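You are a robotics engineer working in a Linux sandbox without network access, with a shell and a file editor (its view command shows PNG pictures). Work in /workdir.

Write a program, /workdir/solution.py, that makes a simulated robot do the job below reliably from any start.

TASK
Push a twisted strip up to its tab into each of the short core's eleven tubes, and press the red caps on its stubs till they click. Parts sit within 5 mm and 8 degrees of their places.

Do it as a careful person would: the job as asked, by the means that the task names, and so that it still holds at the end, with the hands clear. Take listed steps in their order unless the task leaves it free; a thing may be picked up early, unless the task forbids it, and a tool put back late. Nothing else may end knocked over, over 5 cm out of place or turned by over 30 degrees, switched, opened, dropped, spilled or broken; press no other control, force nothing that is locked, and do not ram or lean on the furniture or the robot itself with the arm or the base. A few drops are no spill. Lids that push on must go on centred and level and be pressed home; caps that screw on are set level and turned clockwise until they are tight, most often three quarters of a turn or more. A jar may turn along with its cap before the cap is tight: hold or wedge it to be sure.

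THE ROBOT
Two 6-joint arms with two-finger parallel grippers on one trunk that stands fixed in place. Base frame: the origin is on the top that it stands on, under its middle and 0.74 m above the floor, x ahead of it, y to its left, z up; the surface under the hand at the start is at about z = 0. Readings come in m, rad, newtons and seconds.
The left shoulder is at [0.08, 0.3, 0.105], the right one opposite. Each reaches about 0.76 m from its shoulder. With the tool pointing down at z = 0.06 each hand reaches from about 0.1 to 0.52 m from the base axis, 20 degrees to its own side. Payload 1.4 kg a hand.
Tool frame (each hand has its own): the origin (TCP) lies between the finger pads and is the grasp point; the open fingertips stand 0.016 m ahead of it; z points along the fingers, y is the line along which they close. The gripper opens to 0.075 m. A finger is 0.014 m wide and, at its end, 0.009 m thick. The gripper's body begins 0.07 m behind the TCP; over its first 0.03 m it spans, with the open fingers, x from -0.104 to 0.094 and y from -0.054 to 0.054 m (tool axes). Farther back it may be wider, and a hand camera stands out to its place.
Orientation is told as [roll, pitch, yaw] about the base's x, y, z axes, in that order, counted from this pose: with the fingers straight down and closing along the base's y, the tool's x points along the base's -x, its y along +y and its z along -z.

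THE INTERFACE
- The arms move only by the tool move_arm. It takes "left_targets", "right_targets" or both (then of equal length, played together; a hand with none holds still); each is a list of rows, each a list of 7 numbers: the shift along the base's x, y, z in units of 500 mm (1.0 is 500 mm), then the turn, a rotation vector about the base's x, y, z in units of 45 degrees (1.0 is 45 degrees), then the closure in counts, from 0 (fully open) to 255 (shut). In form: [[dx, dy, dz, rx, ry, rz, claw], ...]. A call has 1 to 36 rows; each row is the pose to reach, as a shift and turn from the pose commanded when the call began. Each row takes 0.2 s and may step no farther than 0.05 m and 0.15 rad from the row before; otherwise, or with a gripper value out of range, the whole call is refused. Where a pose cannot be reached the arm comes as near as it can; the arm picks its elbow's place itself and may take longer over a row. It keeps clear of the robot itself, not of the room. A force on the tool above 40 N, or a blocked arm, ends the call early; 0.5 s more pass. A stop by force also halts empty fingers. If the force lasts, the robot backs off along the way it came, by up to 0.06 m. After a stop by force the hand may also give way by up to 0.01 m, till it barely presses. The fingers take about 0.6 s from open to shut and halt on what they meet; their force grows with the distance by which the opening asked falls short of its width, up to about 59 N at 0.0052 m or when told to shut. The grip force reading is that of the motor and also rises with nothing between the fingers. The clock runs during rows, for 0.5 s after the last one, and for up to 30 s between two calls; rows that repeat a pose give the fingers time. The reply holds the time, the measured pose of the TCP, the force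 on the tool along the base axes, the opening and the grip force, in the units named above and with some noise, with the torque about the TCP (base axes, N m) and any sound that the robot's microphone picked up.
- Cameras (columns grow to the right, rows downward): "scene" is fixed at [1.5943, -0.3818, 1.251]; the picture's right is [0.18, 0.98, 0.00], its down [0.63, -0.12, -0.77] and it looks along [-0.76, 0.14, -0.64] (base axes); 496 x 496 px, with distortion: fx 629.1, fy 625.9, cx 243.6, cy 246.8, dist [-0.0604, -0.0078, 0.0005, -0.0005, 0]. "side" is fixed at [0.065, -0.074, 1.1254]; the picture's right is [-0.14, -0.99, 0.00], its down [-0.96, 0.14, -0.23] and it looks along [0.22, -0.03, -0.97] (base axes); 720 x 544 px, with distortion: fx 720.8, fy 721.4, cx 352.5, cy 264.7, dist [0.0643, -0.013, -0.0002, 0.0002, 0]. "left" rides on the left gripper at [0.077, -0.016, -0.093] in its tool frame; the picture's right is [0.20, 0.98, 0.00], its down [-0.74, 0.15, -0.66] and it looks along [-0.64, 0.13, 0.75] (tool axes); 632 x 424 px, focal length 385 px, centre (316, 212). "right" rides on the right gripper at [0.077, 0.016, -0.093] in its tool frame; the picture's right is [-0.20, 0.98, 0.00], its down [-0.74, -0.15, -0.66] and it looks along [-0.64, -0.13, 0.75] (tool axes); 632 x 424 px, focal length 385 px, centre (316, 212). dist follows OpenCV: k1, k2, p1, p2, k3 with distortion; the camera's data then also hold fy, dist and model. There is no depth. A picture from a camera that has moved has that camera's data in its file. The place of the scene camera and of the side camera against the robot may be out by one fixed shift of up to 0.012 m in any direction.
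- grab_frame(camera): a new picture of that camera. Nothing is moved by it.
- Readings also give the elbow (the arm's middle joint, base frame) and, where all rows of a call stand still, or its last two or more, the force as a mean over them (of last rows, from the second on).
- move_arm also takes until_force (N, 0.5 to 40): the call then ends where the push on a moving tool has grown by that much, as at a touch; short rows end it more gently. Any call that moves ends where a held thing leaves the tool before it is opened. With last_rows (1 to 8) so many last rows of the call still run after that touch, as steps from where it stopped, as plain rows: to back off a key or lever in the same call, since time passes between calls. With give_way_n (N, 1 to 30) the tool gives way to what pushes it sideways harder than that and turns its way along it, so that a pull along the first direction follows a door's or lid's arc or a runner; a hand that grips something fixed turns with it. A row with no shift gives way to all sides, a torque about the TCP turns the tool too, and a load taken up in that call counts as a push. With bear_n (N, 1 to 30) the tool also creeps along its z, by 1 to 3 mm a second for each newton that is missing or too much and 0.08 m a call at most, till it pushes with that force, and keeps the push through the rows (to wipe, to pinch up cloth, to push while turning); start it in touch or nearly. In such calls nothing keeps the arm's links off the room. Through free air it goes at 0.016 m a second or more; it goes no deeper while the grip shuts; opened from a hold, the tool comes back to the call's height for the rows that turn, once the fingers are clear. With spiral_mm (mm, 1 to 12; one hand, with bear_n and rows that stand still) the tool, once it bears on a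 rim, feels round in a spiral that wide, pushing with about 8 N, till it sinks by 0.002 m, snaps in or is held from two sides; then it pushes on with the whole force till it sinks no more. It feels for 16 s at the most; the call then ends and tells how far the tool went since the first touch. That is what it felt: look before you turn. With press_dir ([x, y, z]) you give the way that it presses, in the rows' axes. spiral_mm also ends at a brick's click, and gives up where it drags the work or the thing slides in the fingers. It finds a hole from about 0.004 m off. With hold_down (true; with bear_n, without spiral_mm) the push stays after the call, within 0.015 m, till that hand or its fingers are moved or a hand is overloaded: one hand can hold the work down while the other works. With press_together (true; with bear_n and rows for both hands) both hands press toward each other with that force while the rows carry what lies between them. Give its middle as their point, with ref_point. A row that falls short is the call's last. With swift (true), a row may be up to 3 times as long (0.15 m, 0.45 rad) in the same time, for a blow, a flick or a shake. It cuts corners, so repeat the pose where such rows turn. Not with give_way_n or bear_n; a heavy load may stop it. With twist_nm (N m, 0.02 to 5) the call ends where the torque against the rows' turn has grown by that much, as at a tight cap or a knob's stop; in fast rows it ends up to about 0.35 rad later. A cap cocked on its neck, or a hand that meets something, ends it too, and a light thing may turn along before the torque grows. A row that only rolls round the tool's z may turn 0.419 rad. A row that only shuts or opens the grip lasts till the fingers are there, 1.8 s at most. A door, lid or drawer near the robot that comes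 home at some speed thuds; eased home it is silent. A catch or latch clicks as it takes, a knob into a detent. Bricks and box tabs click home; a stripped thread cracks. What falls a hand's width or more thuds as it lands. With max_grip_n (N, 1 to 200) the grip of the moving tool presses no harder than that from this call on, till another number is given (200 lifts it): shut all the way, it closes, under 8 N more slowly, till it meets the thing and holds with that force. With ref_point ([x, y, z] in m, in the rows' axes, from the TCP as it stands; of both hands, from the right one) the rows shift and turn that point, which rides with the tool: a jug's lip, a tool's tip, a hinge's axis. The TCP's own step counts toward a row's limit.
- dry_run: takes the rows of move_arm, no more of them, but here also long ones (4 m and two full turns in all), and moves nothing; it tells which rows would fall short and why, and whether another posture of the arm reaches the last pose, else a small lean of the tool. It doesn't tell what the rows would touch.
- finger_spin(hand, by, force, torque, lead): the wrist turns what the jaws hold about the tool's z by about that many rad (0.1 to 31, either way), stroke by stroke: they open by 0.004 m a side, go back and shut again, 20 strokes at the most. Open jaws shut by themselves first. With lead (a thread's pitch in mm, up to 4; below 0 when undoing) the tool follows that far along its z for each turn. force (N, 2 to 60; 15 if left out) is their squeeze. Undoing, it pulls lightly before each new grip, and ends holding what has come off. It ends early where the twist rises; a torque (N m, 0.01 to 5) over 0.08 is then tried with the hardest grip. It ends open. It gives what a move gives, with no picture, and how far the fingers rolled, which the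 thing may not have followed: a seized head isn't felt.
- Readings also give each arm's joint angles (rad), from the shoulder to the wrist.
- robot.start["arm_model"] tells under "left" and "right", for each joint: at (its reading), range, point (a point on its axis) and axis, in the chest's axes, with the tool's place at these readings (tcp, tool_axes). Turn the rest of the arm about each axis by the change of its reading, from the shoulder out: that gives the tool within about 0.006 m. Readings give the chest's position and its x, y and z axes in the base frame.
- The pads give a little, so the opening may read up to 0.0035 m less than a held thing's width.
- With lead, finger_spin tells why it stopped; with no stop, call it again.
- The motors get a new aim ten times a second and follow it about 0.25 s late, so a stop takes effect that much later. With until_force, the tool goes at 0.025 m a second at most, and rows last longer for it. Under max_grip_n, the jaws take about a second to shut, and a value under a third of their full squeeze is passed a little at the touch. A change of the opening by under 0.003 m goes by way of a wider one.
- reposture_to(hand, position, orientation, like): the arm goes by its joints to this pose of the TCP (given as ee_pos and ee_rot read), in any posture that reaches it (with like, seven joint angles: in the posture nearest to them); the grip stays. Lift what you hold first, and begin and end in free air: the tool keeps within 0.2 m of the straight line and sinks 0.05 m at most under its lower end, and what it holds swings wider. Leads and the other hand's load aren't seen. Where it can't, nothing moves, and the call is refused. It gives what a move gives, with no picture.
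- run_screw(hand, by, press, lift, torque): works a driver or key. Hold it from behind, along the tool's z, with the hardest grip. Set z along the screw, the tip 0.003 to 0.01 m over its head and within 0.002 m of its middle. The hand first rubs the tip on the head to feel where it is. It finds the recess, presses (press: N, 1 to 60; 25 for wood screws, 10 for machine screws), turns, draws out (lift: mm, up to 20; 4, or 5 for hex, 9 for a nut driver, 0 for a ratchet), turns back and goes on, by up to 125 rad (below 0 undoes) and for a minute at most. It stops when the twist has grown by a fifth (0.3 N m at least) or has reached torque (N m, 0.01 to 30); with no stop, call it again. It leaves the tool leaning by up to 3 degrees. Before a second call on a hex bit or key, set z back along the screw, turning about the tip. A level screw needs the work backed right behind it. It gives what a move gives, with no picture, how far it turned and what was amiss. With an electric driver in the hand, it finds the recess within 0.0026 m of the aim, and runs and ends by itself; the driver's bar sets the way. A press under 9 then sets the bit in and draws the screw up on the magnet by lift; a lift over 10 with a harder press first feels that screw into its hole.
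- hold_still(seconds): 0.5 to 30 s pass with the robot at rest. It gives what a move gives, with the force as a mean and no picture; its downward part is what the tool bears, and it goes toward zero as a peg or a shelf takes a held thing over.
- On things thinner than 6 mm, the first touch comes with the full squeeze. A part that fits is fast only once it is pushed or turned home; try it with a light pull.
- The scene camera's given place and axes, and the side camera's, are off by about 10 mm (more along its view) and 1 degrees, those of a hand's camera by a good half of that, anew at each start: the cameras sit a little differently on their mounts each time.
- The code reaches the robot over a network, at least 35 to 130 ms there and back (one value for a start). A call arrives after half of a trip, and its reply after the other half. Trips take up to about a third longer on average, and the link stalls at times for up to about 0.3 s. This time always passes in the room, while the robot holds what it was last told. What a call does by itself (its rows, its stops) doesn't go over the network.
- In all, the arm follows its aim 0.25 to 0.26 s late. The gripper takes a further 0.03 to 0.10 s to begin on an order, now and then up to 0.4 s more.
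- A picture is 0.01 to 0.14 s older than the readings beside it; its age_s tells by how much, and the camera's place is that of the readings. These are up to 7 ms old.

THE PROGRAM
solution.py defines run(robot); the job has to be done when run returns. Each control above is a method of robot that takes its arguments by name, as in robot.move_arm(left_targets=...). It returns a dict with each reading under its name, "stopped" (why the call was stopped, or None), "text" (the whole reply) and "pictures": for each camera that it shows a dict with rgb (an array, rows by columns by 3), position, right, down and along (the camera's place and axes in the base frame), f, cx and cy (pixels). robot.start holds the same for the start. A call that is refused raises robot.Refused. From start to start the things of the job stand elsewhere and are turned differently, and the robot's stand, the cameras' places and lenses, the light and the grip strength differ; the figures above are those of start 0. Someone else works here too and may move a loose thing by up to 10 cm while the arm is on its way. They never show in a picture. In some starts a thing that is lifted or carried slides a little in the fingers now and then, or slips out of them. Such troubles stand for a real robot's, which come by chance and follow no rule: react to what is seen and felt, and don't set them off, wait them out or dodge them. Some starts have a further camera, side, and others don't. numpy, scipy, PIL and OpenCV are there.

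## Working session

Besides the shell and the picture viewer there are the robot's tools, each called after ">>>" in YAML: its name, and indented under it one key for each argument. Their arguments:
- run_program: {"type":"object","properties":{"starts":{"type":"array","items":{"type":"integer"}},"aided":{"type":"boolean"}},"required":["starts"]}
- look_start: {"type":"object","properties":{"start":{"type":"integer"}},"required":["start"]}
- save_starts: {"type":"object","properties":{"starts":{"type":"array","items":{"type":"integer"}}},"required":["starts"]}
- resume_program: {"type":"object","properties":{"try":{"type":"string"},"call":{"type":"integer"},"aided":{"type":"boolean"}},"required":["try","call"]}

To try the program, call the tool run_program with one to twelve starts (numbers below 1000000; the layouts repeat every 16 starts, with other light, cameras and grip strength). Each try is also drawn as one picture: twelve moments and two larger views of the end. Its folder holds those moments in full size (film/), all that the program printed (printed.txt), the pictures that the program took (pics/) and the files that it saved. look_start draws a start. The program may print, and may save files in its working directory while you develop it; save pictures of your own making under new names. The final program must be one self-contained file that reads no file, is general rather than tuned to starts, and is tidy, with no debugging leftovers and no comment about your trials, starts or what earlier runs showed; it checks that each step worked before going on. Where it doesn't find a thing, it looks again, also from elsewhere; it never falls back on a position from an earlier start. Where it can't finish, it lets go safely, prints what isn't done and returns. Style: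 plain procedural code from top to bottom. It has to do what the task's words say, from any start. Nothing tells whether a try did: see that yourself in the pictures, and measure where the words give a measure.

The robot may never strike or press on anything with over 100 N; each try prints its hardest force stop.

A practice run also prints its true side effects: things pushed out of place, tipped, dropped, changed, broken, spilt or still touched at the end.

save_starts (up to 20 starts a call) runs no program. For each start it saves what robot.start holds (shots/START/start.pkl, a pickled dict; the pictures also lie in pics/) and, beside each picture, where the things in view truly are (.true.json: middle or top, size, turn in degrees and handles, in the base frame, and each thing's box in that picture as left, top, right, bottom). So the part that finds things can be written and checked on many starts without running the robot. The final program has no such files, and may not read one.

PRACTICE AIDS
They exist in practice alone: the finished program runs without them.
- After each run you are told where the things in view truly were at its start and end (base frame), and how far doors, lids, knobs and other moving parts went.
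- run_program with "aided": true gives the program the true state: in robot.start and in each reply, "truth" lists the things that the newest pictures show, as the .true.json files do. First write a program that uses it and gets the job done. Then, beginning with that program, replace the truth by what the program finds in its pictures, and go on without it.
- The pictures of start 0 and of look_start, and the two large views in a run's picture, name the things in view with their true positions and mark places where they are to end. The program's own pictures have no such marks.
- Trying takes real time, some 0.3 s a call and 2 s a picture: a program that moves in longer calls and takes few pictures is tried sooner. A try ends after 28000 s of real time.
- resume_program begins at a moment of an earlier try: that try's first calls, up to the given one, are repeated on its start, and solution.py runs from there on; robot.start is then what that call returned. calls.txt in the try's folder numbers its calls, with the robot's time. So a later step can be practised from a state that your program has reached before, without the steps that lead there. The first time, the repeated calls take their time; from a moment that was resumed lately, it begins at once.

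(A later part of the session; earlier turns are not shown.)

```bash
cd /workdir/dev; cat p8_insert.py
```

```text
# ---------------------------------------------------------------- pushing strips in

def watch(h, subject, middle, way):
    """Bring the other hand's camera to where it sees some points and the core, clear of h's way."""
    eye, marks = OTHER[h], apply(core_pose(), core_marks())
    X, weights = np.vstack([subject, marks]), np.r_[np.full(len(subject), 45 / len(subject)), np.ones(len(marks))]
    for farthest, widest, highest in ((0.36, 155, 55), (0.36, 165, 65), (0.42, 175, 65), (0.42, 175, 65)):
        eyes = eyes_round(middle, (0.17, farthest), (100 * SIDE[eye], widest * SIDE[eye]), (20, highest), 150)
        penalties = 1.3 * np.linalg.norm(eyes - middle, axis=1) + np.maximum(0.55 - unit(eyes - middle)[:, 2], 0) / 2
        penalties += grazing(eyes, middle) + 0.2 * (np.linalg.norm(eyes - (tool_pose(eye) @ mount(eye))[:3, 3], axis=1) < 0.04)
        if go_to_see(eye, X, eyes, weights, penalties, way):
            return True
    return False


def watch_strip(h, tube):
    subject = np.vstack([apply(tool_pose(h) @ W["held"][h]["grip"], SPINE[2:]),
                         apply(in_tube(tube, 0), STRIP_SHAPE[4::27])])
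    way = [inserting(h, tube, short) for short in (0.015, 0.07, READY)]
    way = [T for T in way if ik(h, T) is not None] + [tool_pose(h)]
    return watch(h, subject, apply(in_tube(tube, 0.04), (SHOULDER, 0, 0)), way)


def inserting(h, tube, short):
    """The tool's pose that holds its strip on the tube's axis, this far short of home."""
    return holding(rolled(in_tube(tube, short), W["held"][h]["roll"]), W["held"][h]["grip"])


def metal_within(view, T):
    X = apply(T, STRIP_FACE)
    uv = project(view, X[~in_core(X)])
    return np.sum((sample(view["pure"], uv) - 0.5) * sample(view["free"], uv))


def fit_about(view, prior, pivot, moves, spreads, more=()):
    """Fit a strip that may have moved about a pivot, from the best of some moves (mm, degrees).

    Returns the share of its outline that the picture bears out, and its pose.
    """
    def moved(d):
        return nudge(pivot, d) @ inv(pivot) @ prior

    units = np.r_[[0.001] * 3, [DEG] * 3]
    J = slopes(lambda d: gap(prior, moved(d)), np.zeros(6))
    cov = J @ np.diag((spreads * units) ** 2) @ J.T
    guesses = sorted((moved(d * units) for d in itertools.product(*moves)), key=lambda T: -metal_within(view, T))
    fits = [fit_outline([view], T, measure_strip, cov, (7, 5, 4, 3, 2, 1.5), prior)[0] for T in [*more, *guesses[:4]]]
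    T = max(fits, key=lambda T: strip_support(view, T)[0])
    support, possible = strip_support(view, T)
    return support / max(possible, 100), T


def measure_grip(h):
    """Measure the held strip against the core with the other hand's camera. False if that fails.

    As a rule it can only have slid and pitched between the pads; failing that, it is sought farther off.
    """
    view, held, tool = look(OTHER[h]), W["held"][h], tool_pose(h)
    sighted = sight_core(view)
    prior = tool @ held["taken"]
    pinch = rolled(prior, -lean(held["taken"])) @ pose(p=TAB_GRIP * EX)
    moves = (0, -5, 5), (0,), (0, -4, 4), (0,), range(-36, 37, 3), (0,)
    share, T = fit_about(view, prior, pinch, moves, (4, 1.5, 4, 5, 8, 1.2), [tool @ held["grip"]])
    if share < 0.47:
        moves = (-4, 2, 8), (0,), range(-10, 21, 5), (0, -wrap(lean(held["taken"]), np.pi) / DEG), range(-36, 37, 4), (0, -8, 8)
        wide = fit_about(view, prior, pinch, moves, (6, 2, 10, 15, 12, 5))
        dbg("wide", share, wide[0])  #DBG
        if wide[0] > max(0.45, share + 0.08):
            (share, T), held["taken"] = wide, inv(tool) @ wide[1]
    dbg("grip", sighted, share, 1, gap(pinch, T @ inv(prior) @ pinch) * SC, (view["T"] - T)[:3, 3], show=(view, [T]))  #DBG
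    if share > 0.36:
        held["grip"] = inv(tool) @ T
    return share > 0.36


def strip_offsets(h, tube):
    """How far the held strip is short of home, and how far its tab's end and its tip are off the tube's axis."""
    T = inv(in_tube(tube, 0)) @ tool_pose(h) @ W["held"][h]["grip"]
    return -T[0, 3], *np.linalg.norm(apply(T, SPINE[[0, -1]])[:, 1:], axis=1)


def edge_gap(tool, opening):
    """How far the tool can go along the tubes before its fingers' sloping backs meet the core's edge."""
    back = np.array([(-0.006, 0.003, FINGER_TIP), (-0.097, 0.029, -0.058)]) + opening / 2 * EY
    backs = [apply(inv(core_pose()) @ tool, back * (1, side, 1)) for side in (1, -1)]
    return -max(np.interp(CORE_TOP - TUBE_Z, back[:, 2], back[:, 0]) for back in backs)


def slide(h, tube, short, step, **options):
    """Move the held strip onto the tube's axis, this far short of home. True unless it stopped well short."""
    goal = inserting(h, tube, short)
    q = ik(h, goal)
    if not in_range(q) or clearances(h, q, 0.002, obstacles(h))[2] < 0:
        return False
    return not move(h, goal, step, **options) or np.linalg.norm((tool_pose(h) - goal)[:3, 3]) < 0.008


def line_up(h, tube):
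    """Hold the strip just before the mouth and in line with it, as the other camera sees it. True if so."""
    for _ in range(5):
        if not holds(h) or not (measure_grip(h) or watch_strip(h, tube) and measure_grip(h)):
            return False
        short, tab_off, tip_off = strip_offsets(h, tube)
        dbg("off", short * 1000, tab_off * 1000, tip_off * 1000)  #DBG
        if not slide(h, tube, READY, 0.01):
            return False
        settle(h, inserting(h, tube, READY))
        if max(tab_off, tip_off) < 0.004:
            return True
    return False


def push_in(h, tube):
    """Push the held strip in till the fingers near the core's edge. Returns what is left to go."""
    slide(h, tube, max(0.005 - edge_gap(inserting(h, tube, 0), opening_of(h)), 0.012), 0.005, until_force=14)
    dbg("in", 5 - edge_gap(inserting(h, tube, 0), opening_of(h)) * 1000, strip_offsets(h, tube)[0] * 1000, opening_of(h), W["reply"][h + "_wrist_force"])  #DBG
    return strip_offsets(h, tube)[0]


def lean_back(h, tube, short):
    """Lean the hand back about the tab, which turns in the pinch as the tube keeps its strip level."""
    held = W["held"][h]
    pinch = pose(p=apply(held["grip"], TAB_GRIP * EX))
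    turn = 20 * DEG - np.arctan2(held["grip"][2, 0], -held["grip"][0, 0])
    grips = [pinch @ pose(rot(EY * angle)) @ inv(pinch) @ held["grip"] for angle in (turn + 2 * DEG, turn)]
    tools = [holding(rolled(in_tube(tube, short), held["roll"]), G) for G in grips]
    if turn < 3 * DEG or not is_roomy(h, tools[0], 0):
        return False
    make_room(h, tools)
    move(h, tools[0], 0.015, contact=True)
    held["grip"] = grips[1]
    dbg("lean", turn / DEG, gap(tools[0], tool_pose(h)) * SC, opening_of(h), W["reply"][h + "_wrist_force"])  #DBG
    return not move(h, tools[1])


def start_strip(h, tube):
    """Guide the held strip into the tube as far as the fingers let it. Returns what is left to go, or None."""
    held = W["held"][h]
    held["roll"] = hand_roll(h, tube, held["grip"]) or 0.0
    dbg("roll", held["roll"] / DEG)  #DBG
    if not (travel(h, ik(h, shifted(inserting(h, tube, READY + 0.005), 0.03 * EZ)))
            and slide(h, tube, READY + 0.005, 0.015) and watch_strip(h, tube)):
        return None
    for _ in range(4):
        if not line_up(h, tube):
            return None
        held["taken"] = held["grip"]
        slide(h, tube, READY - 0.04, 0.005, until_force=12)
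        seen = holds(h) and measure_grip(h)
        short, tab_off, tip_off = strip_offsets(h, tube)
        dbg("enter", seen, short * 1000, tab_off * 1000, tip_off * 1000, W["reply"][h + "_wrist_force"])  #DBG
        if seen and short < READY - 0.028 and tip_off < 0.005:
            short = push_in(h, tube)
            if holds(h) and 0.028 < short < 0.06 and lean_back(h, tube, short):
                short = push_in(h, tube)
            if holds(h) and short < 0.036:
                return short
        if not holds(h) or move(h, shifted(tool_pose(h), (short - READY - 0.002) * core_pose()[:3, 0]), 0.008):
            return None
    return None


def square_tab(h, tube, short, roll, bias, back):
    """Take a tab by its end, turn it upright but for a bias, push it home and let go. True if it was there.

    A tab that lies flat is first tipped up by one finger that comes down beside its middle.
    The fingers take hold farther back by `back`, so as to stay clear of the core.
    """
    tool = squaring_pose(h, tube, short + back, bias)
    entry = shifted(tool, (back, -0.006 * np.sign(roll), -0.003)) if abs(roll) > 30 * DEG else tool
    above = shifted(entry, 0.03 * EZ)
    if not hop(h, above, 0.022):
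        return False
    settle(h, above, 0.001)
    play(h, line(h, above, entry, 0.006) + line(h, entry, tool, 0.006))
    settle(h, tool)
    grip(h, 0)
    there = holds(h)
    dbg("tab held", there, opening_of(h), gap(tool, tool_pose(h)) * SC)  #DBG
    if there and opening_of(h) < 0.006:
        push_home(h, tool, squaring_pose(h, tube, back - 0.004, bias))
    dbg("squared", holds(h), W["reply"][h + "_wrist_force"], gap(squaring_pose(h, tube, 0, bias), tool_pose(h)) * SC)  #DBG
    step_off(h)
    return there


def push_home(h, start, home):
    """Push a held tab home, raising and lowering it, since the strip's edges catch on the mouth's rim."""
    start, end = shifted(start, 0.002 * EZ), shifted(home, 0.002 * EZ)
    rocking = [ik(h, shifted(home, z * EZ)) for z in (0.004, 0.0045, 0.002, 0, -0.0015)]
    play(h, [ik(h, start)] + line(h, start, end, 0.004) + rocking, contact=True)


def step_off(h):
    """Open the fingers round a tab and rise clear of it."""
    W["held"][h] = None
    grip(h, opening_of(h) + 0.013, contact=True)
    up = unit(np.cross(core_pose()[:3, 0], tool_pose(h)[:3, 1]))
    move(h, shifted(tool_pose(h), 0.032 * up - 0.004 * EX), 0.012)


def hop(h, T, opening):
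    """Go to a pose over the tabs; straight there if it is near. True on arrival."""
    d = gap(tool_pose(h), T)
    if np.linalg.norm(d[:3]) < 0.09 and np.linalg.norm(d[3:]) < 1.3 and in_range(ik(h, T)):
        return not move(h, T, 0.03, rest=1, opening=opening)
    return travel(h, ik(h, T), opening)


def check_tab(h, tube):
    """Look at a tube aslant. Returns how far its strip is short of home, its roll, and whether that is sure."""
    found = [(0.0, 0.02, 0.0)]
    for yaw in np.array([-38, 26, -50]) * DEG * SIDE[h]:
        if hop(h, checking_pose(tube, yaw), 0.06):
            view = look(h)
            sighted = sight_core(view)
            T, share = find_tab(view, tube)
            dbg("tab", sighted, share, gap(in_tube(tube, 0), T) * SC, true_tab(tube), show=(view, [(T, measure_tab)]))  #DBG
            found.append((share * (1 if sighted else 0.5), -gap(in_tube(tube, 0), T)[0], roll_of(T)))
            if found[-1][0] > 0.7:
                break
    share, short, roll = max(found)
    return short, roll, share > 0.66


def seat(h, tube, short, roll):
    """Bring a strip that lies in its tube home, with its tab upright, and note how it is seen to end."""
    mark_tube(tube, True)
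    make_room(h, seating_way(h, tube))
    bias, misses = 0.0, 0
    for back in (0.003, 0.004, 0.006, 0.001, 0.003, 0.005, 0.007, 0.002):
        there = square_tab(h, tube, max(short, 0), roll, bias, 0.0 if misses else back)
        short, roll, sure = check_tab(h, tube)
        W["seated"][tube] = sure and short < 0.0025 and abs(roll) < 4.5 * DEG
        misses = 0 if there else misses + 1
        if W["seated"][tube]:
            return
        if misses > 1 or not sure and find_hanging(h, tube) is not None:
            mark_tube(tube, False)
            return
        if misses and not sure:
            short, roll = 0.0, 0.0
        bias = np.clip(bias - 0.6 * roll, -0.17, 0.17) if sure and abs(roll) < 20 * DEG else 0.0


def mark_tube(tube, filled):
    W["filled"][tube] = filled
    W["fitted"] = [{"T": in_tube(k, 0)} for k in np.flatnonzero(W["filled"])]


def find_hanging(h, tube):
    """Look at a tube from the side. Returns the pose of a strip that hangs far out of it, or None."""
    mouth = in_tube(tube, 0) @ pose(p=SHOULDER * EX)
    X = np.vstack([apply(in_tube(tube, 0.12), SPINE)] * 2 + [apply(core_pose(), core_marks())])
    side = -outer_side()
    if not go_to_see(h, X, eyes_round(apply(mouth, -0.04 * EX), (0.17, 0.26), (100 * side, 170 * side), (40, 75), 120)):
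        return None
    view = look(h)
    sight_core(view)
    moves = range(-60, 36, 5), (0,), (-3,), range(0, 180, 15), (0, -4, -8, -13, -19), (0,)
    share, T = fit_about(view, in_tube(tube, 0.06), mouth, moves, (40, 2, 3, 90, 10, 4))
    dbg("hanging", share, gap(in_tube(tube, 0), T) * SC, show=(view, [T]))  #DBG
    return T if share > 0.45 and gap(T, in_tube(tube, 0))[0] > 0.03 else None


def draw_out(h, tube):
    """Take a strip that hangs far out of a tube by its tab and draw it out. True if the hand has it."""
    T = find_hanging(h, tube)
    if T is None:
        return False
    W["strips"][:] = [strip for strip in W["strips"] if overlap(strip["T"], T) < 0.3]
    out = (gap(T, in_tube(tube, 0))[0] - READY) * core_pose()[:3, 0] + 0.005 * EZ
    grasp = direct_grasp(h, T, tube, obstacles(h), 0.001)
    if grasp is None or not in_range(ik(h, shifted(grasp["tool"], out))):
        return False
    return pick(h, dict(grasp, fails=0, out=out), 0.0)


def fill_tube(h, tube):
    """Put the held strip into a tube; if it is left hanging out, draw it out and begin anew."""
    for _ in range(3):
        short = start_strip(h, tube)
        T, kept = tool_pose(h) @ W["held"][h]["grip"], short is None and holds(h)
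        if kept:
            give_up_strip(h)
        else:
            step_off(h)
        short, roll, there = check_tab(h, tube) if short is None else (short, roll_of(T), True)
        if there:
            seat(h, tube, short, roll)
        if W["filled"][tube] or kept:
            return
        if not draw_out(h, tube):
            return search_near(T[:3, 3])
    give_up_strip(h)


def parts_missing():
    return len(W["strips"]) + W["filled"].sum() < TUBES or len(W["caps"]) + sum(W["capped"]) < len(STUBS)


def take(h, part, parts, shape, grasp, plan):
    """Look closely at a part, plan anew and pick it up. Returns the grasp, or None."""
    part["fails"] += 1
    close_up(h, part, shape * 1.05, grasp["tool"])
    if not part["support"]:
        forget(parts, part)
        if parts_missing():
            search_near(part["T"][:3, 3])
        return None
    order = (True, False) if int(part["fails"]) % 3 else (False, True)
    plans = (plan(h, part, direct, margin) for margin in (0.003, -0.002) for direct in order)
    grasp = next(filter(None, plans), None) if part["whole"] else None
    dbg("plan", part.get("lift"), grasp and grasp["info"], grasp and "place" in grasp)  #DBG
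    if grasp is None or not pick(h, grasp, part["lift"]):
        return None
    grasp["fails"] = part["fails"] - 1 + 0.3
    forget(parts, part)
    return grasp


def give_up_hold(h, parts, place_for):
    """After a step has failed: lay down what is still held, or look for what has gone."""
    dbg("give up", holds(h), tool_pose(h)[:3, 3])  #DBG
    held = W["held"][h]
    held["fails"] += 1
    for _ in range(3):
        grip(h, 0)
        place = place_for(held, obstacles(h)) if holds(h) else None
        if place and lay_down(h, place, parts):
            return
    where = (tool_pose(h) @ held["grip"])[:3, 3]
    if holds(h):
        move(h, shifted(tool_pose(h), (0.012 - where[2]) * EZ), 0.01, until_force=10)
    let_go(h)
    search_near(where)


def give_up_strip(h):
    give_up_hold(h, W["strips"], lambda held, around: strip_place(h, held, TUBES // 2, around))


def strip_step(tube):
    """Put a strip into the tube, or lay one ready for it. False if no strip can be had."""
    job = choose_strip(tube)
    if job is None:
        return False
    strip, h, grasp = job
    dbg("chose", tube, h, strip["T"][:3, 3], heading(strip["T"]) / DEG, roll_of(strip["T"]) / DEG, "place" in grasp)  #DBG
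    grasp = take(h, strip, W["strips"], STRIP_SHAPE, grasp, lambda h, s, *how: strip_plan(h, s, tube, *how))
    if grasp and "place" not in grasp:
        fill_tube(h, tube)
    elif grasp and not lay_down(h, grasp["place"], W["strips"]):
        give_up_strip(h)
    return True
```

```bash
cd /workdir/dev; cat p2_see.py p3_strip.py; cat build.py ed.py
```

```text
# ---------------------------------------------------------------- pictures

def make_view(h, picture, opening):
    q = ik(h, given_pose(picture) @ inv(W["mount"][h]))
    rgb = cv2.GaussianBlur(picture["rgb"].astype(np.float32), (0, 0), 0.7)
    view = {"hand": h, "q": q, "T": camera_pose(h, q), "rgb": rgb, "grey": rgb.mean(2),
            "f": picture["f"], "centre": np.array([picture["cx"], picture["cy"]])}
    hidden = np.ones(rgb.shape[:2], np.uint8)
    hidden[1:-1, 1:-1] = 0
    for part in hand_parts(opening):
        cover(view, hidden, apply(fk(h, q + offsets(h)), part))
    view["free"] = 1 - cv2.dilate(hidden, np.ones((7, 7))).astype(np.float32)
    add_colours(view)
    return view


def hand_parts(opening):
    """The fingers and their rail as convex pieces, each given by its corners in the tool frame."""
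    parts = [np.array(list(itertools.product((-0.098, 0.010), (-0.053, 0.053), (-0.068, -0.096))))]
    for side in (1, -1):
        for pair in zip(FINGER, FINGER[1:]):
            parts.append(np.array([(x, side * (opening / 2 + y), z) for z, back, thick in pair
                                   for x in (back, 0.008) for y in (0, thick)]))
    return parts


def cover(view, mask, corners):
    """Paint a convex body into a mask."""
    if apply(inv(view["T"]), corners)[:, 2].min() > 0.005:
        cv2.fillConvexPoly(mask, cv2.convexHull(np.round(project(view, corners)).astype(np.int32)), 1)


def project(view, X, T=np.eye(4)):
    Y = apply(inv(view["T"]) @ T, X)
    return Y[..., :2] / np.maximum(Y[..., 2:], 0.01) * view["f"] + view["centre"]


def on_plane(view, uv, z):
    """Where the rays through pixels meet the level plane at height z."""
    uv = np.asarray(uv, float)
    rays = np.concatenate([(uv - view["centre"]) / view["f"], np.ones(uv.shape[:-1] + (1,))], -1)
    rays = rays @ view["T"][:3, :3].T
    return view["T"][:3, 3] + rays * (z - view["T"][2, 3]) / np.minimum(rays[..., 2:], -1e-3)


def sample(image, uv):
    """Values between pixels; zero outside the picture."""
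    flat = np.clip(uv, -9, 9999).reshape(-1, 2).astype(np.float32)
    rows = np.resize(flat, (len(flat) // 1024 + 1, 1024, 2))
    values = cv2.remap(image, rows, None, cv2.INTER_LINEAR).reshape((-1,) + image.shape[2:])
    return values[:len(flat)].reshape(uv.shape[:-1] + image.shape[2:])


def edge_normals(view, T, X, along, outward):
    """Pixels of edge points, and the normals there that point to the side of `outward`."""
    uv = project(view, X, T)
    n = unit(project(view, X + 1e-4 * along, T) - uv)[:, ::-1] * (1, -1)
    return uv, n * np.sign(np.sum(n * (project(view, X + 1e-4 * outward, T) - uv), 1))[:, None]


def find_edges(image, uv, n, reach):
    """How far along each normal the image rises most steeply, and by how much a pixel."""
    s = np.arange(-reach - 0.5, reach + 0.6, 0.25)
    values = sample(image, uv[:, None] + s[:, None] * n[:, None])
    rise, s = values[:, 4:] - values[:, :-4], s[2:-2]
    if rise.ndim == 3:
        rise = np.linalg.norm(rise, axis=2)
    best = np.argmax(rise * np.exp(-0.5 * (s / reach) ** 2), 1)
    strength = rise[np.arange(len(best)), best]
    weight = np.clip(rise - 0.5 * strength[:, None], 0, None) * (abs(s - s[best, None]) < 1.6) + 1e-9
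    return weight @ s / weight.sum(1), strength


def edge_slopes(view, T, X, n):
    """How edge points move along their normals, in pixels, as T is nudged."""
    C = inv(view["T"]) @ T
    Y = apply(C, X)
    pull = np.c_[n, -np.sum(n * Y[:, :2], 1) / Y[:, 2]] * view["f"] / Y[:, 2:] @ C[:3, :3]
    return np.c_[pull, np.cross(X, pull)]


def fit_outline(views, T, measure, cov, reaches, prior=None):
    """Fit a pose to edges. measure(view, T, reach) gives points, normals, misses and weights.

    A seventh unknown is the swelling of outlines by blur. Returns the pose, what the pictures
    alone tell about it (an information matrix) and the share of edge points that agree.
    """
    prior = T if prior is None else prior
    stiffness = np.zeros((7, 7))
    stiffness[:6, :6], stiffness[6, 6] = np.linalg.inv(cov), 1 / 0.3 ** 2
    swell, info, agree = 0.0, np.zeros((7, 7)), 0.0
    for reach in reaches:
        found = [(view,) + measure(view, T, reach) for view in views]
        J = np.vstack([np.c_[edge_slopes(v, T, X, n), np.ones(len(X))] for v, X, n, _, _ in found])
        miss = np.concatenate([f[3] for f in found]) - swell
        trust = np.concatenate([f[4] for f in found])
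        x = np.zeros(7)
        for scale in (0.5, 0.3, 0.2):
            weight = trust / (1 + ((miss - J @ x) / (0.2 + scale * reach)) ** 2) ** 2
            info = J.T @ (J * weight[:, None])
            pull = J.T @ (weight * miss) - stiffness @ np.r_[gap(prior, T), swell]
            x = np.linalg.solve(info + stiffness, pull)
        agree = np.sum((abs(miss - J @ x) < 0.8) & (trust > 0)) / max(len(miss), 20)
        T, swell = nudge(T, x), swell + x[6]
    info = info[:6, :6] - np.outer(info[:6, 6], info[6, :6]) / (info[6, 6] + stiffness[6, 6])
    return T, info, agree


# ---------------------------------------------------------------- the core

def core_edges():
    """Points on the mouths, round the label and along the dark seams in the yellow bands.

    For each: its place, its direction, the way to the bright side, and whether that is the yellow side.
    """
    a = np.arange(28) * 2 * np.pi / 28
    ring = np.tile(np.c_[0 * a, np.cos(a), np.sin(a)], (TUBES, 1))
    edges = [np.c_[np.repeat(MOUTHS, 28, 0) + TUBE_RADIUS * ring, np.cross(EX, ring), ring, np.zeros(len(ring))]]
    x0, x1, y0, y1, z = LABEL
    corners = [(x0, y0), (x1, y0), (x1, y1), (x0, y1)]
    lines = [(p, q, 0.0025, 0) for p, q in zip(corners, corners[1:] + corners[:1])]
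    for x, side in itertools.product(SEAMS, (1, -1)):
        lines.append(((x + 0.0023 * side, side * SEAM_END), (x + 0.0023 * side, -side * SEAM_END), 0.009, 1))
        lines.append(((x + 0.0075 + 0.004 * side, side * SEAM_END), (x + 0.0075 - 0.004 * side, side * SEAM_END), 0.002, 1))
    for p, q, step, yellow in lines:
        p, d = np.r_[p, z], np.r_[np.subtract(q, p), 0]
        for s in np.linspace(0.06, 0.94, int(np.linalg.norm(d) / step)):
            edges.append(np.r_[p + s * d, unit(d), np.cross(EZ, unit(d)), yellow])
    return np.split(np.vstack(edges), (3, 6, 9), 1)


CORE_EDGES = core_edges()


def core_outline(view, T):
    """The core's edge points that nothing hides, with their pixels, normals and kind."""
    X, along, bright, yellow = CORE_EDGES
    uv, n = edge_normals(view, T, X, along, bright)
    tabs = np.zeros(view["grey"].shape, np.uint8)
    for mouth in MOUTHS[W["filled"]]:
        cover(view, tabs, apply(T, mouth + list(itertools.product((-0.023, 0), (-0.003, 0.003), (-0.014, 0.012)))))
    use = (sample(view["free"], uv) > 0.99) & (sample(tabs, uv) == 0)
    use &= (X[:, 0] > 0) | (unit(apply(inv(T), view["T"][:3, 3]) - X)[:, 0] < -0.2)
    return X[use], uv[use], n[use], yellow[use, 0] > 0


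def measure_core(view, T, reach):
    X, uv, n, yellow = core_outline(view, T)
    miss, strength = np.where(yellow, find_edges(view["yellow"], uv, n, reach), find_edges(view["grey"], uv, n, reach))
    return X, n, miss, np.clip(strength / 2 - 0.7, 0, 1) * np.where(yellow, 0.4, 1)


def slid_onto_core(view, T):
    """The core's pose, turned about the eye to where its edges fit the picture best."""
    _, uv, n, yellow = core_outline(view, T)
    shifts = np.array(list(itertools.product(np.arange(-21, 22, 1.5), repeat=2)))
    spots = uv + shifts[:, None]
    rises = [sample(view[kind], spots + 1.5 * n) - sample(view[kind], spots - 1.5 * n) for kind in ("yellow", "grey")]
    score = np.sqrt(np.clip(np.where(yellow, *rises), 0, 25)).sum(1)
    u, v = shifts[np.argmax(score * np.exp(-0.5 * np.sum(shifts ** 2, 1) / 60 ** 2))] / view["f"]
    return nudge(view["T"], (0, 0, 0, -v, u, 0)) @ inv(view["T"]) @ T


def dark_ovals(view):
    """Middle and longer axis, in pixels, of all that looks like a tube's mouth."""
    ovals = []
    for level in np.geomspace(130, 10, 26):
        outlines = cv2.findContours((view["grey"] < level).astype(np.uint8), cv2.RETR_LIST,
                                    cv2.CHAIN_APPROX_NONE)[0]
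        for c in outlines:
            if not 20 < len(c) < 300 or cv2.contourArea(c, True) > -35:
                continue
            middle, (a, b), angle = cv2.fitEllipse(c)
            if not 0 < b < 4 * a or any(np.hypot(*(o[:2] - middle)) < a / 2 for o in ovals):
                continue
            radii = np.hypot(*((c[:, 0] - middle) @ rot(EZ * angle * DEG)[:2, :2] / (a / 2, b / 2)).T)
            if np.std(radii) * a / 2 < 0.5 + 0.01 * a and abs(radii.mean() - 1) < 0.03:
                ovals.append(np.array([*middle, b]))
    return np.array(ovals).reshape(-1, 3)


def row_of_mouths(view):
    """Pixels and places of the longest evenly spaced row of mouths, from left to right."""
    ovals = dark_ovals(view)
    X = on_plane(view, ovals[:, :2], TUBE_Z)
    size = ovals[:, 2] * apply(inv(view["T"]), X)[:, 2] / view["f"]
    keep = (size > 0.013) & (size < 0.034)
    uv, X, best = ovals[keep, :2], X[keep], []
    for i, j in itertools.permutations(range(len(X)), 2):
        d = X[j] - X[i]
        if abs(np.linalg.norm(d) - TUBE_PITCH) > 0.01 or d[1] > -abs(d[0]):
            continue
        row = [i, j]
        while len(row) <= TUBES:
            off = np.linalg.norm(X - (2 * X[row[-1]] - X[row[-2]]), axis=1)
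            if off.min() > 0.005:
                break
            row.append(off.argmin())
        best = max(best, row, key=len)
    return uv[best], X[best]


def core_spread(view):
    """How far the core may seem out of place in this view, as a covariance."""
    T, h, q = core_pose(), view["hand"], view["q"]
    J = slopes(lambda x: gap(T, view["T"] @ inv(camera_pose(h, q, x)) @ core_pose(x)), W["cal"])
    return J @ W["cov"] @ J.T + joint_play(view, T)


def match_mouths(view):
    """The core's pose as the mouths' middles give it, or None if too few of them show."""
    uv, X = row_of_mouths(view)
    if len(uv) < 5:
        return None
    T, cov = core_pose(), core_spread(view)
    place = 5 - apply(inv(T), X)[:, 1] / TUBE_PITCH - np.arange(len(X))
    first = int(np.clip(round(place.mean()), 0, max(TUBES - len(uv), 0)))
    if len(uv) > TUBES or len(uv) < TUBES and cov[1, 1] > TUBE_PITCH ** 2:
        return None
    mouths, x = MOUTHS[first:first + len(uv)], np.zeros(6)
    for _ in range(6):
        J = slopes(lambda d: project(view, mouths, nudge(T, d)).ravel(), x)
        miss = (uv - project(view, mouths, nudge(T, x))).ravel() + J @ x
        x = np.linalg.solve(J.T @ J + np.linalg.inv(cov), J.T @ miss)
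    return nudge(T, x)


def sight_core(view):
    """Find the core in a view, refine the calibration, and set the view's pose by the core.

    The fit must be clearly better than those that lie whole tubes to the side of it.
    """
    def fits(guesses):
        found = [fit_outline([view], T, measure_core, spread, (5, 4, 3, 2, 1.5, 1.5), core_pose()) for T in guesses]
        return sorted(found, key=lambda fit: -fit[2])

    spread = 4 * core_spread(view)
    best = fits(T for T in (core_pose(), slid_onto_core(view, core_pose()), match_mouths(view)) if T is not None)[0]
    asides = [best[0] @ pose(p=k * TUBE_PITCH * EY) for k in (-2, -1, 1, 2)]
    rivals = fits(T for T in asides if abs(gap(core_pose(), T)[1]) < 3 * spread[1, 1] ** 0.5 + 0.008)
    (T, info, agree), *rivals = sorted([best] + rivals, key=lambda fit: -fit[2])
    noise = np.linalg.inv(info + np.eye(6)) + np.diag([0.0002] * 3 + [0.002] * 3) ** 2
    W["dbg"] = np.array([agree] + [f[2] for f in rivals]), np.sqrt(np.diag(noise)) * SC  #DBG
    needed = max(0.62, rivals[0][2] + 0.04) if rivals else 0.45
    if agree < needed or np.trace(noise[:3, :3]) > 0.004 ** 2:
        return False
    h, q, seen = view["hand"], view["q"], inv(view["T"]) @ T
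    learn(lambda x: gap(core_pose(x), camera_pose(h, q, x) @ seen), noise + joint_play(view, T))
    view["T"] = core_pose() @ inv(seen)
    return True


# ---------------------------------------------------------------- strips
# A strip's frame lies in its middle, with x toward the tip and z across the tab.

TIP, TAB_END, SHOULDER, TWIST_START, HALF_TURN = 0.071, -0.071, -0.049, -0.045, 0.040
HALF_WIDTH, HALF_TAB, HALF_THICK, HALF_TAB_THICK = 0.009, 0.012, 0.0007, 0.001
TAPER_START, HALF_TIP = 0.063, 0.006
LEFT_HANDED = 1.0


def twist(x):
    return LEFT_HANDED * np.pi * np.maximum(x - TWIST_START, 0) / HALF_TURN


def half_width(x):
    return np.where(x < SHOULDER, HALF_TAB, np.interp(x, (TAPER_START, TIP), (HALF_WIDTH, HALF_TIP)))


def strip_point(x, across):
    """The point at x along a strip and at -1 to 1 across it."""
    r = across * half_width(x)
    return np.stack([x + 0 * r, r * np.sin(twist(x)), r * np.cos(twist(x))], -1)


def strip_edges():
    """Points on a strip's rim: place, direction, the way out of the sheet, the sheet's normal."""
    xs = np.r_[np.arange(-0.069, -0.050, 0.002), np.arange(-0.047, 0.0705, 0.002)]
    X, along, out = [], [], []
    for side in (1, -1):
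        X.append(strip_point(xs, side))
        along.append(unit(strip_point(xs + 1e-4, side) - X[-1]))
        out.append(unit(X[-1] * (0, 1, 1)))
    for x, across, way in ((TAB_END, np.linspace(-0.85, 0.85, 11), -EX),
                           (SHOULDER - 1e-6, np.array([-0.88, 0.88]), EX),
                           (TIP, np.array([-0.5, 0, 0.5]), EX)):
        X.append(strip_point(np.full(len(across), x), across))
        along.append(0 * X[-1] + unit(strip_point(np.array(x), 1) * (0, 1, 1)))
        out.append(0 * X[-1] + way)
    X, along, out = np.vstack(X), np.vstack(along), np.vstack(out)
    return X, along, out, unit(np.cross(along, out))


STRIP_EDGES = strip_edges()
HATCHING = strip_point(np.linspace(TAB_END, TIP, 700), (-1.0) ** np.arange(700))
STRIP_FACE = np.vstack([strip_point(np.linspace(SHOULDER, TIP, 41), s) for s in (0.7, 0, -0.7)])
STRIP_SHAPE = np.vstack([strip_point(np.linspace(TAB_END, TIP, 27), s) for s in (1, 0, -1)])


def draw_strip(view, T, canvas):
    uv = np.round(np.clip(project(view, HATCHING, T), -999, 1999) * 8).astype(np.int32)
    return cv2.polylines(canvas, [uv], False, 1, shift=3)


def add_colours(view):
    """Balance the colours on the green mat, and tell for each pixel how much bare metal it shows."""
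    rgb = view["rgb"] + 1
    tint = np.log(rgb[..., ::2] / rgb[..., 1:2])
    green = (tint[..., 0] < -0.17) & (tint.sum(2) < -0.3) & (rgb[..., 1] > 35) & (view["free"] > 0)
    tints = W["tints"][view["hand"]]
    if green.sum() > 5000:
        tints.append(np.median(tint[green], 0))
    white = np.exp(np.median(tints, 0) + (0.33, 0.075)) if tints else (1, 1)
    r, g, b = rgb[..., 0] / np.float32(white[0]), rgb[..., 1], rgb[..., 2] / np.float32(white[1])
    metal = np.minimum.reduce([(r - 0.72 * g) / 0.28, (b - 0.78 * g) / 0.22, (g - 0.6 * r) / 0.4, g])
    view["metal"] = np.maximum(metal, 0)
    view["pure"] = view["metal"] / g
    view["red"] = np.clip((r - 1.4 * np.maximum(g, b)) / (r + 10), 0, 1)
    view["redness"], view["yellow"] = r - 1.5 * g + 0.5 * b, (r + g) / 2 - b


def measure_strip(view, T, reach):
    X, along, out, normal = STRIP_EDGES
    eye = unit(apply(inv(T), view["T"][:3, 3]) - X)
    thick = np.where(X[:, :1] < SHOULDER, HALF_TAB_THICK, HALF_THICK)
    X = np.vstack([X + thick * normal, X - thick * normal])
    along, out, eye = np.tile(along, (2, 1)), np.tile(out, (2, 1)), np.tile(eye, (2, 1))
    normal = np.vstack([normal, -normal])
    rim_seen, face_seen = np.sum(out * eye, 1), np.sum(normal * eye, 1)
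    uv, n = edge_normals(view, T, X, along, out + normal)
    covered = sample(draw_strip(view, T, np.zeros(view["grey"].shape, np.uint8)), uv + 1.8 * n) > 0
    outline = (rim_seen > 0) != (face_seen > 0)
    use = (outline & ~covered | (rim_seen > 0.8)) & (sample(view["free"], uv) > 0.99) & ~in_core(apply(T, X))
    miss, strength = find_edges(-view["metal"], uv[use], n[use], reach)
    return X[use], n[use], miss, np.clip((strength - 3) / 12, 0, 1)


def strip_support(view, T):
    """Millimetres of this strip's outline that the picture bears out, and that it could show."""
    X, _, miss, weight = measure_strip(view, T, 1.5)
    return 2 * np.sum(weight * np.exp(-(miss / 0.9) ** 2)), 2 * len(X)


def strip_guesses(view, skip):
    """Likely poses, from blobs of metal that line up like a strip's lobes."""
    pure = np.where(view["free"] > 0, np.where(skip, 0, np.clip(2.5 * view["pure"] - 1, -1, 1)), 0)
    pure = pure.astype(np.float32)
    lobe = 0.007 * view["f"] / view["T"][2, 3]
    bright = np.clip(view["metal"] / (np.median(view["grey"]) + 10), 0, 1) * (pure > 0)
    blobs = cv2.GaussianBlur(bright, (0, 0), 0.45 * lobe) - cv2.GaussianBlur(bright, (0, 0), 1.6 * lobe)
    peaks = (blobs == cv2.dilate(blobs, np.ones((int(2 * lobe) | 1,) * 2))) & (blobs > 0.12)
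    rows, cols = np.nonzero(peaks)
    order = np.argsort(-blobs[rows, cols])[:40]
    yaw, roll = (g.ravel() for g in np.meshgrid(np.arange(72) * 5 * DEG, np.arange(6) * 30 * DEG))
    xs = np.arange(-0.068, 0.069, 0.004)
    guesses = []
    for uv in np.c_[cols, rows][order]:
        best = []
        for z in (0.009, 0.028):
            spot = on_plane(view, uv, z)
            if not on_mat(spot):
                continue
            axis = np.c_[np.cos(yaw), np.sin(yaw), 0 * yaw]
            side = unit(np.cross(view["T"][:3, 3] - spot, axis))
            tab = np.cos(roll)[:, None] * np.cross(axis, side) + np.sin(roll)[:, None] * side
            R = np.stack([axis, np.cross(tab, axis), tab], 2)
            lobe_x = wrap(TWIST_START + HALF_TURN * (0.5 - LEFT_HANDED * roll / np.pi) - 0.01, HALF_TURN) + 0.01
            middle = spot - lobe_x[:, None] * axis
            spine = middle[:, None] + xs[:, None] * axis[:, None]
            rim = np.einsum("hij,xj->hxi", R, strip_point(xs, 1))
            wide = abs(np.einsum("hxi,hi->hx", rim, side))[..., None]
            margin = (wide + 0.0035) * side[:, None]
            inside = sum(sample(pure, project(view, spine + s * rim)) for s in (-0.5, 0.5))
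            outside = sum(sample(pure, project(view, spine + s * margin)) for s in (-1, 1))
            score = np.sum((inside + 0.6) * (0.15 + wide[..., 0] / 0.009) - 0.5 * (outside + 2), 1) / len(xs)
            best += [(score[k], pose(R[k], middle[k])) for k in np.argsort(-score)[:1]]
        if best and max(b[0] for b in best) > 0.05:
            guesses.append(max(best, key=lambda b: b[0]))
    return [g[1] for g in sorted(guesses, key=lambda g: -g[0])]


def spread(T, along, across, up, roll, tilt, yaw):
    """A strip's covariance from spreads (m, degrees) that are told as for a strip lying level."""
    side = unit(np.cross(EZ, T[:3, 0]))
    R = np.kron(np.eye(2), T[:3, :3].T @ np.c_[T[:3, 0], side, np.cross(T[:3, 0], side)])
    return R @ np.diag(np.array([along, across, up, roll * DEG, tilt * DEG, yaw * DEG]) ** 2) @ R.T


def look_alikes(T):
    """Poses that put the lobes in the same places: slid along the screw, and end for end."""
    flipped = nudge(T, (0, 0, 0, 0, 0, np.pi))
    flipped = nudge(flipped, (0, 0, 0, -2 * twist(0.0), 0, 0))
    return [nudge(S, (d, 0, 0, -LEFT_HANDED * np.pi * d / HALF_TURN, 0, 0))
            for S, shifts in ((T, (-0.04, -0.02, -0.01, 0.01, 0.02, 0.04)), (flipped, np.arange(-0.02, 0.061, 0.01)))
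            for d in shifts]


def fit_strip(views, T, rough=True):
    """The best pose near T, whichever end is the tab; with its support and information."""
    def fitted(S, reaches):
        S, info, _ = fit_outline(views, S, measure_strip, spread(S, 0.004, 0.004, 0.006, 20, 5, 5), reaches)
        return sum(strip_support(v, S)[0] for v in views), S, info

    best = fitted(T, (7, 5, 4, 3, 2, 1.5) if rough else (4, 3, 2, 1.5))
    for _ in range(2):
        rivals = sorted(look_alikes(best[1]), key=lambda S: -sum(strip_support(v, S)[0] for v in views))
        rival = max((fitted(S, (4, 3, 2, 1.5)) for S in rivals[:3]), key=lambda r: r[0])
        if rival[0] <= best[0] + 2:
            break
        best = rival
    return best


def on_mat(p):
    x, y, _ = apply(inv(core_pose()), p)
    return -0.34 < x < 0.22 and abs(y) < 0.61 and not (-0.002 < x < 0.2 and abs(y) < 0.175)


def in_core(X):
    Y = apply(inv(core_pose()), X)
    return (Y[:, 0] > -0.002) & (Y[:, 0] < 0.13) & (abs(Y[:, 1]) < 0.16)


def measure_tab(view, T, reach):
    """Edges of a tab in a tube. Its faces mirror the room, so any change of colour counts."""
    eye = apply(inv(T), view["T"][:3, 3]) - (TAB_END, 0, 0)
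    X, along = tab_edges(np.sign(eye[1]))
    uv, n = edge_normals(view, T, X, along, unit(X - X.mean(0)))
    use = sample(view["free"], uv) > 0.99
    miss, strength = find_edges(view["rgb"], uv[use], n[use], reach)
    return X[use], n[use], miss, np.clip((strength - 2) / 5, 0, 1)


def tab_edges(near):
    """Points and directions on a tab's top and rear edges, and on the lower one of its near side."""
    xs, zs = np.linspace(TAB_END + 0.001, SHOULDER - 0.002, 12), np.linspace(-0.9, 0.9, 12) * HALF_TAB
    lines = [(np.c_[xs, 0 * xs + y, 0 * xs + z], EX) for y, z in ((1, 1), (-1, 1), (near, -1))]
    lines += [(np.c_[0 * zs + TAB_END, 0 * zs + y, zs / HALF_TAB], EZ) for y in (1, -1)]
    lines += [(np.array([(TAB_END, y, z) for y in (-0.4, 0, 0.4) for z in (1, -1)]), EY)]
    X = np.vstack([p for p, _ in lines]) * (1, HALF_TAB_THICK, HALF_TAB)
    return X, np.vstack([0 * p + d for p, d in lines])


def tab_guesses(view, tube):
    """Poses of a strip in a tube, by how well its edges match contrasts: for each roll the best, and the best near home."""
    gx, gy = (cv2.Sobel(view["rgb"], -1, *d, scale=1 / 8) * view["free"][..., None] for d in ((1, 0), (0, 1)))
    contrast = np.dstack([np.sum(a * b, 2) for a, b in ((gx, gx), (gx, 2 * gy), (gy, gy))])
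    home, (rim, way, _, normal) = in_tube(tube, 0), STRIP_EDGES
    eye, neck = apply(inv(home), view["T"][:3, 3]), (rim[:, 0] > SHOULDER) & (rim[:, 0] < 0)
    shifts = np.array(list(itertools.product(np.arange(2, -48, -1), np.arange(-2, 2.1, 0.67), (-1.4,)))) / 1000
    guesses = []
    for roll in np.arange(-90, 90, 3) * DEG:
        R = rot(EX * roll)
        X, along = tab_edges(np.sign(eye @ R[:, 1]))
        X = np.vstack([X] + [rim[neck] + s * HALF_THICK * normal[neck] for s in (1, -1)]) @ R.T
        n = edge_normals(view, home, X, np.vstack([along, way[neck], way[neck]]) @ R.T, EY + EZ)[1]
        Y = X + shifts[:, None]
        across = np.sum(sample(contrast, project(view, Y, home)) * (n[:, [0, 0, 1]] * n[:, [0, 1, 1]]), 2)
        outside = (Y[..., 0] < SHOULDER - 0.001) | (X[:, 0] < SHOULDER)
        score = np.sum((np.clip(across, 0, 144) ** 0.25 - 1.3) * outside, 1)
        for k in {score.argmax(), score[shifts[:, 0] > -0.006].argmax()}:
            guesses.append((score[k], np.r_[shifts[k], roll, 0, 0]))
    return [d for score, d in sorted(guesses, key=lambda g: -g[0])]


def find_tab(view, tube):
    """The pose of the strip in a tube, and the share of its tab's edges that the picture bears out."""
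    cov = np.diag([0.001, 0.0006, 0.0004, 3 * DEG, 0.2 * DEG, 0.3 * DEG]) ** 2
    guesses, fits = tab_guesses(view, tube), []
    at_home = next(d for d in guesses if d[0] > -0.006 and abs(d[3]) < 13 * DEG)
    for d in guesses[:40] + [at_home]:
        if d is at_home or len(fits) < 3 and all(abs(d[0] - e[0]) > 0.008 or abs(d[3] - e[3]) > 0.5 for *_, e in fits):
            T = fit_outline([view], nudge(in_tube(tube, 0), d), measure_tab, cov, (1.5, 1.5, 1.5))[0]
            _, _, miss, weight = measure_tab(view, T, 1.5)
            fits.append((T, np.sum(weight * (abs(miss) < 0.8)) / len(tab_edges(1)[0]), d))
    W["dbg"] = fits  #DBG
    return max(fits, key=lambda fit: fit[1] + 0.05 * (fit is fits[0]))[:2]
import sys,glob,re
src=''.join(open(f).read() for f in sorted(glob.glob('/workdir/dev/p[0-9]*_*.py')))
if len(sys.argv)>1 and sys.argv[1]=='final':
    out=''.join(l for l in src.splitlines(True) if '#DBG' not in l)
else:
    resume=sys.argv[1] if len(sys.argv)>1 and sys.argv[1]!='-' else ''
    entry=sys.argv[2] if len(sys.argv)>2 else 'work()'
    extra=open(sys.argv[3]).read() if len(sys.argv)>3 else ''
    out=src+open('/workdir/dev/harness.py').read()+f'\nRESUME={resume!r}\nENTRY={entry!r}\n'+extra
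open('/workdir/solution.py','w').write(out)
compile(out,'solution.py','exec')

def sub(f,a,b):
    s=open(f).read(); assert s.count(a)>=1,(f,a); open(f,'w').write(s.replace(a,b))
def between(f,a,b,new):
    s=open(f).read(); i=s.index(a); j=s.index(b,i) if b else len(s); open(f,'w').write(s[:i]+new+s[j:])
```

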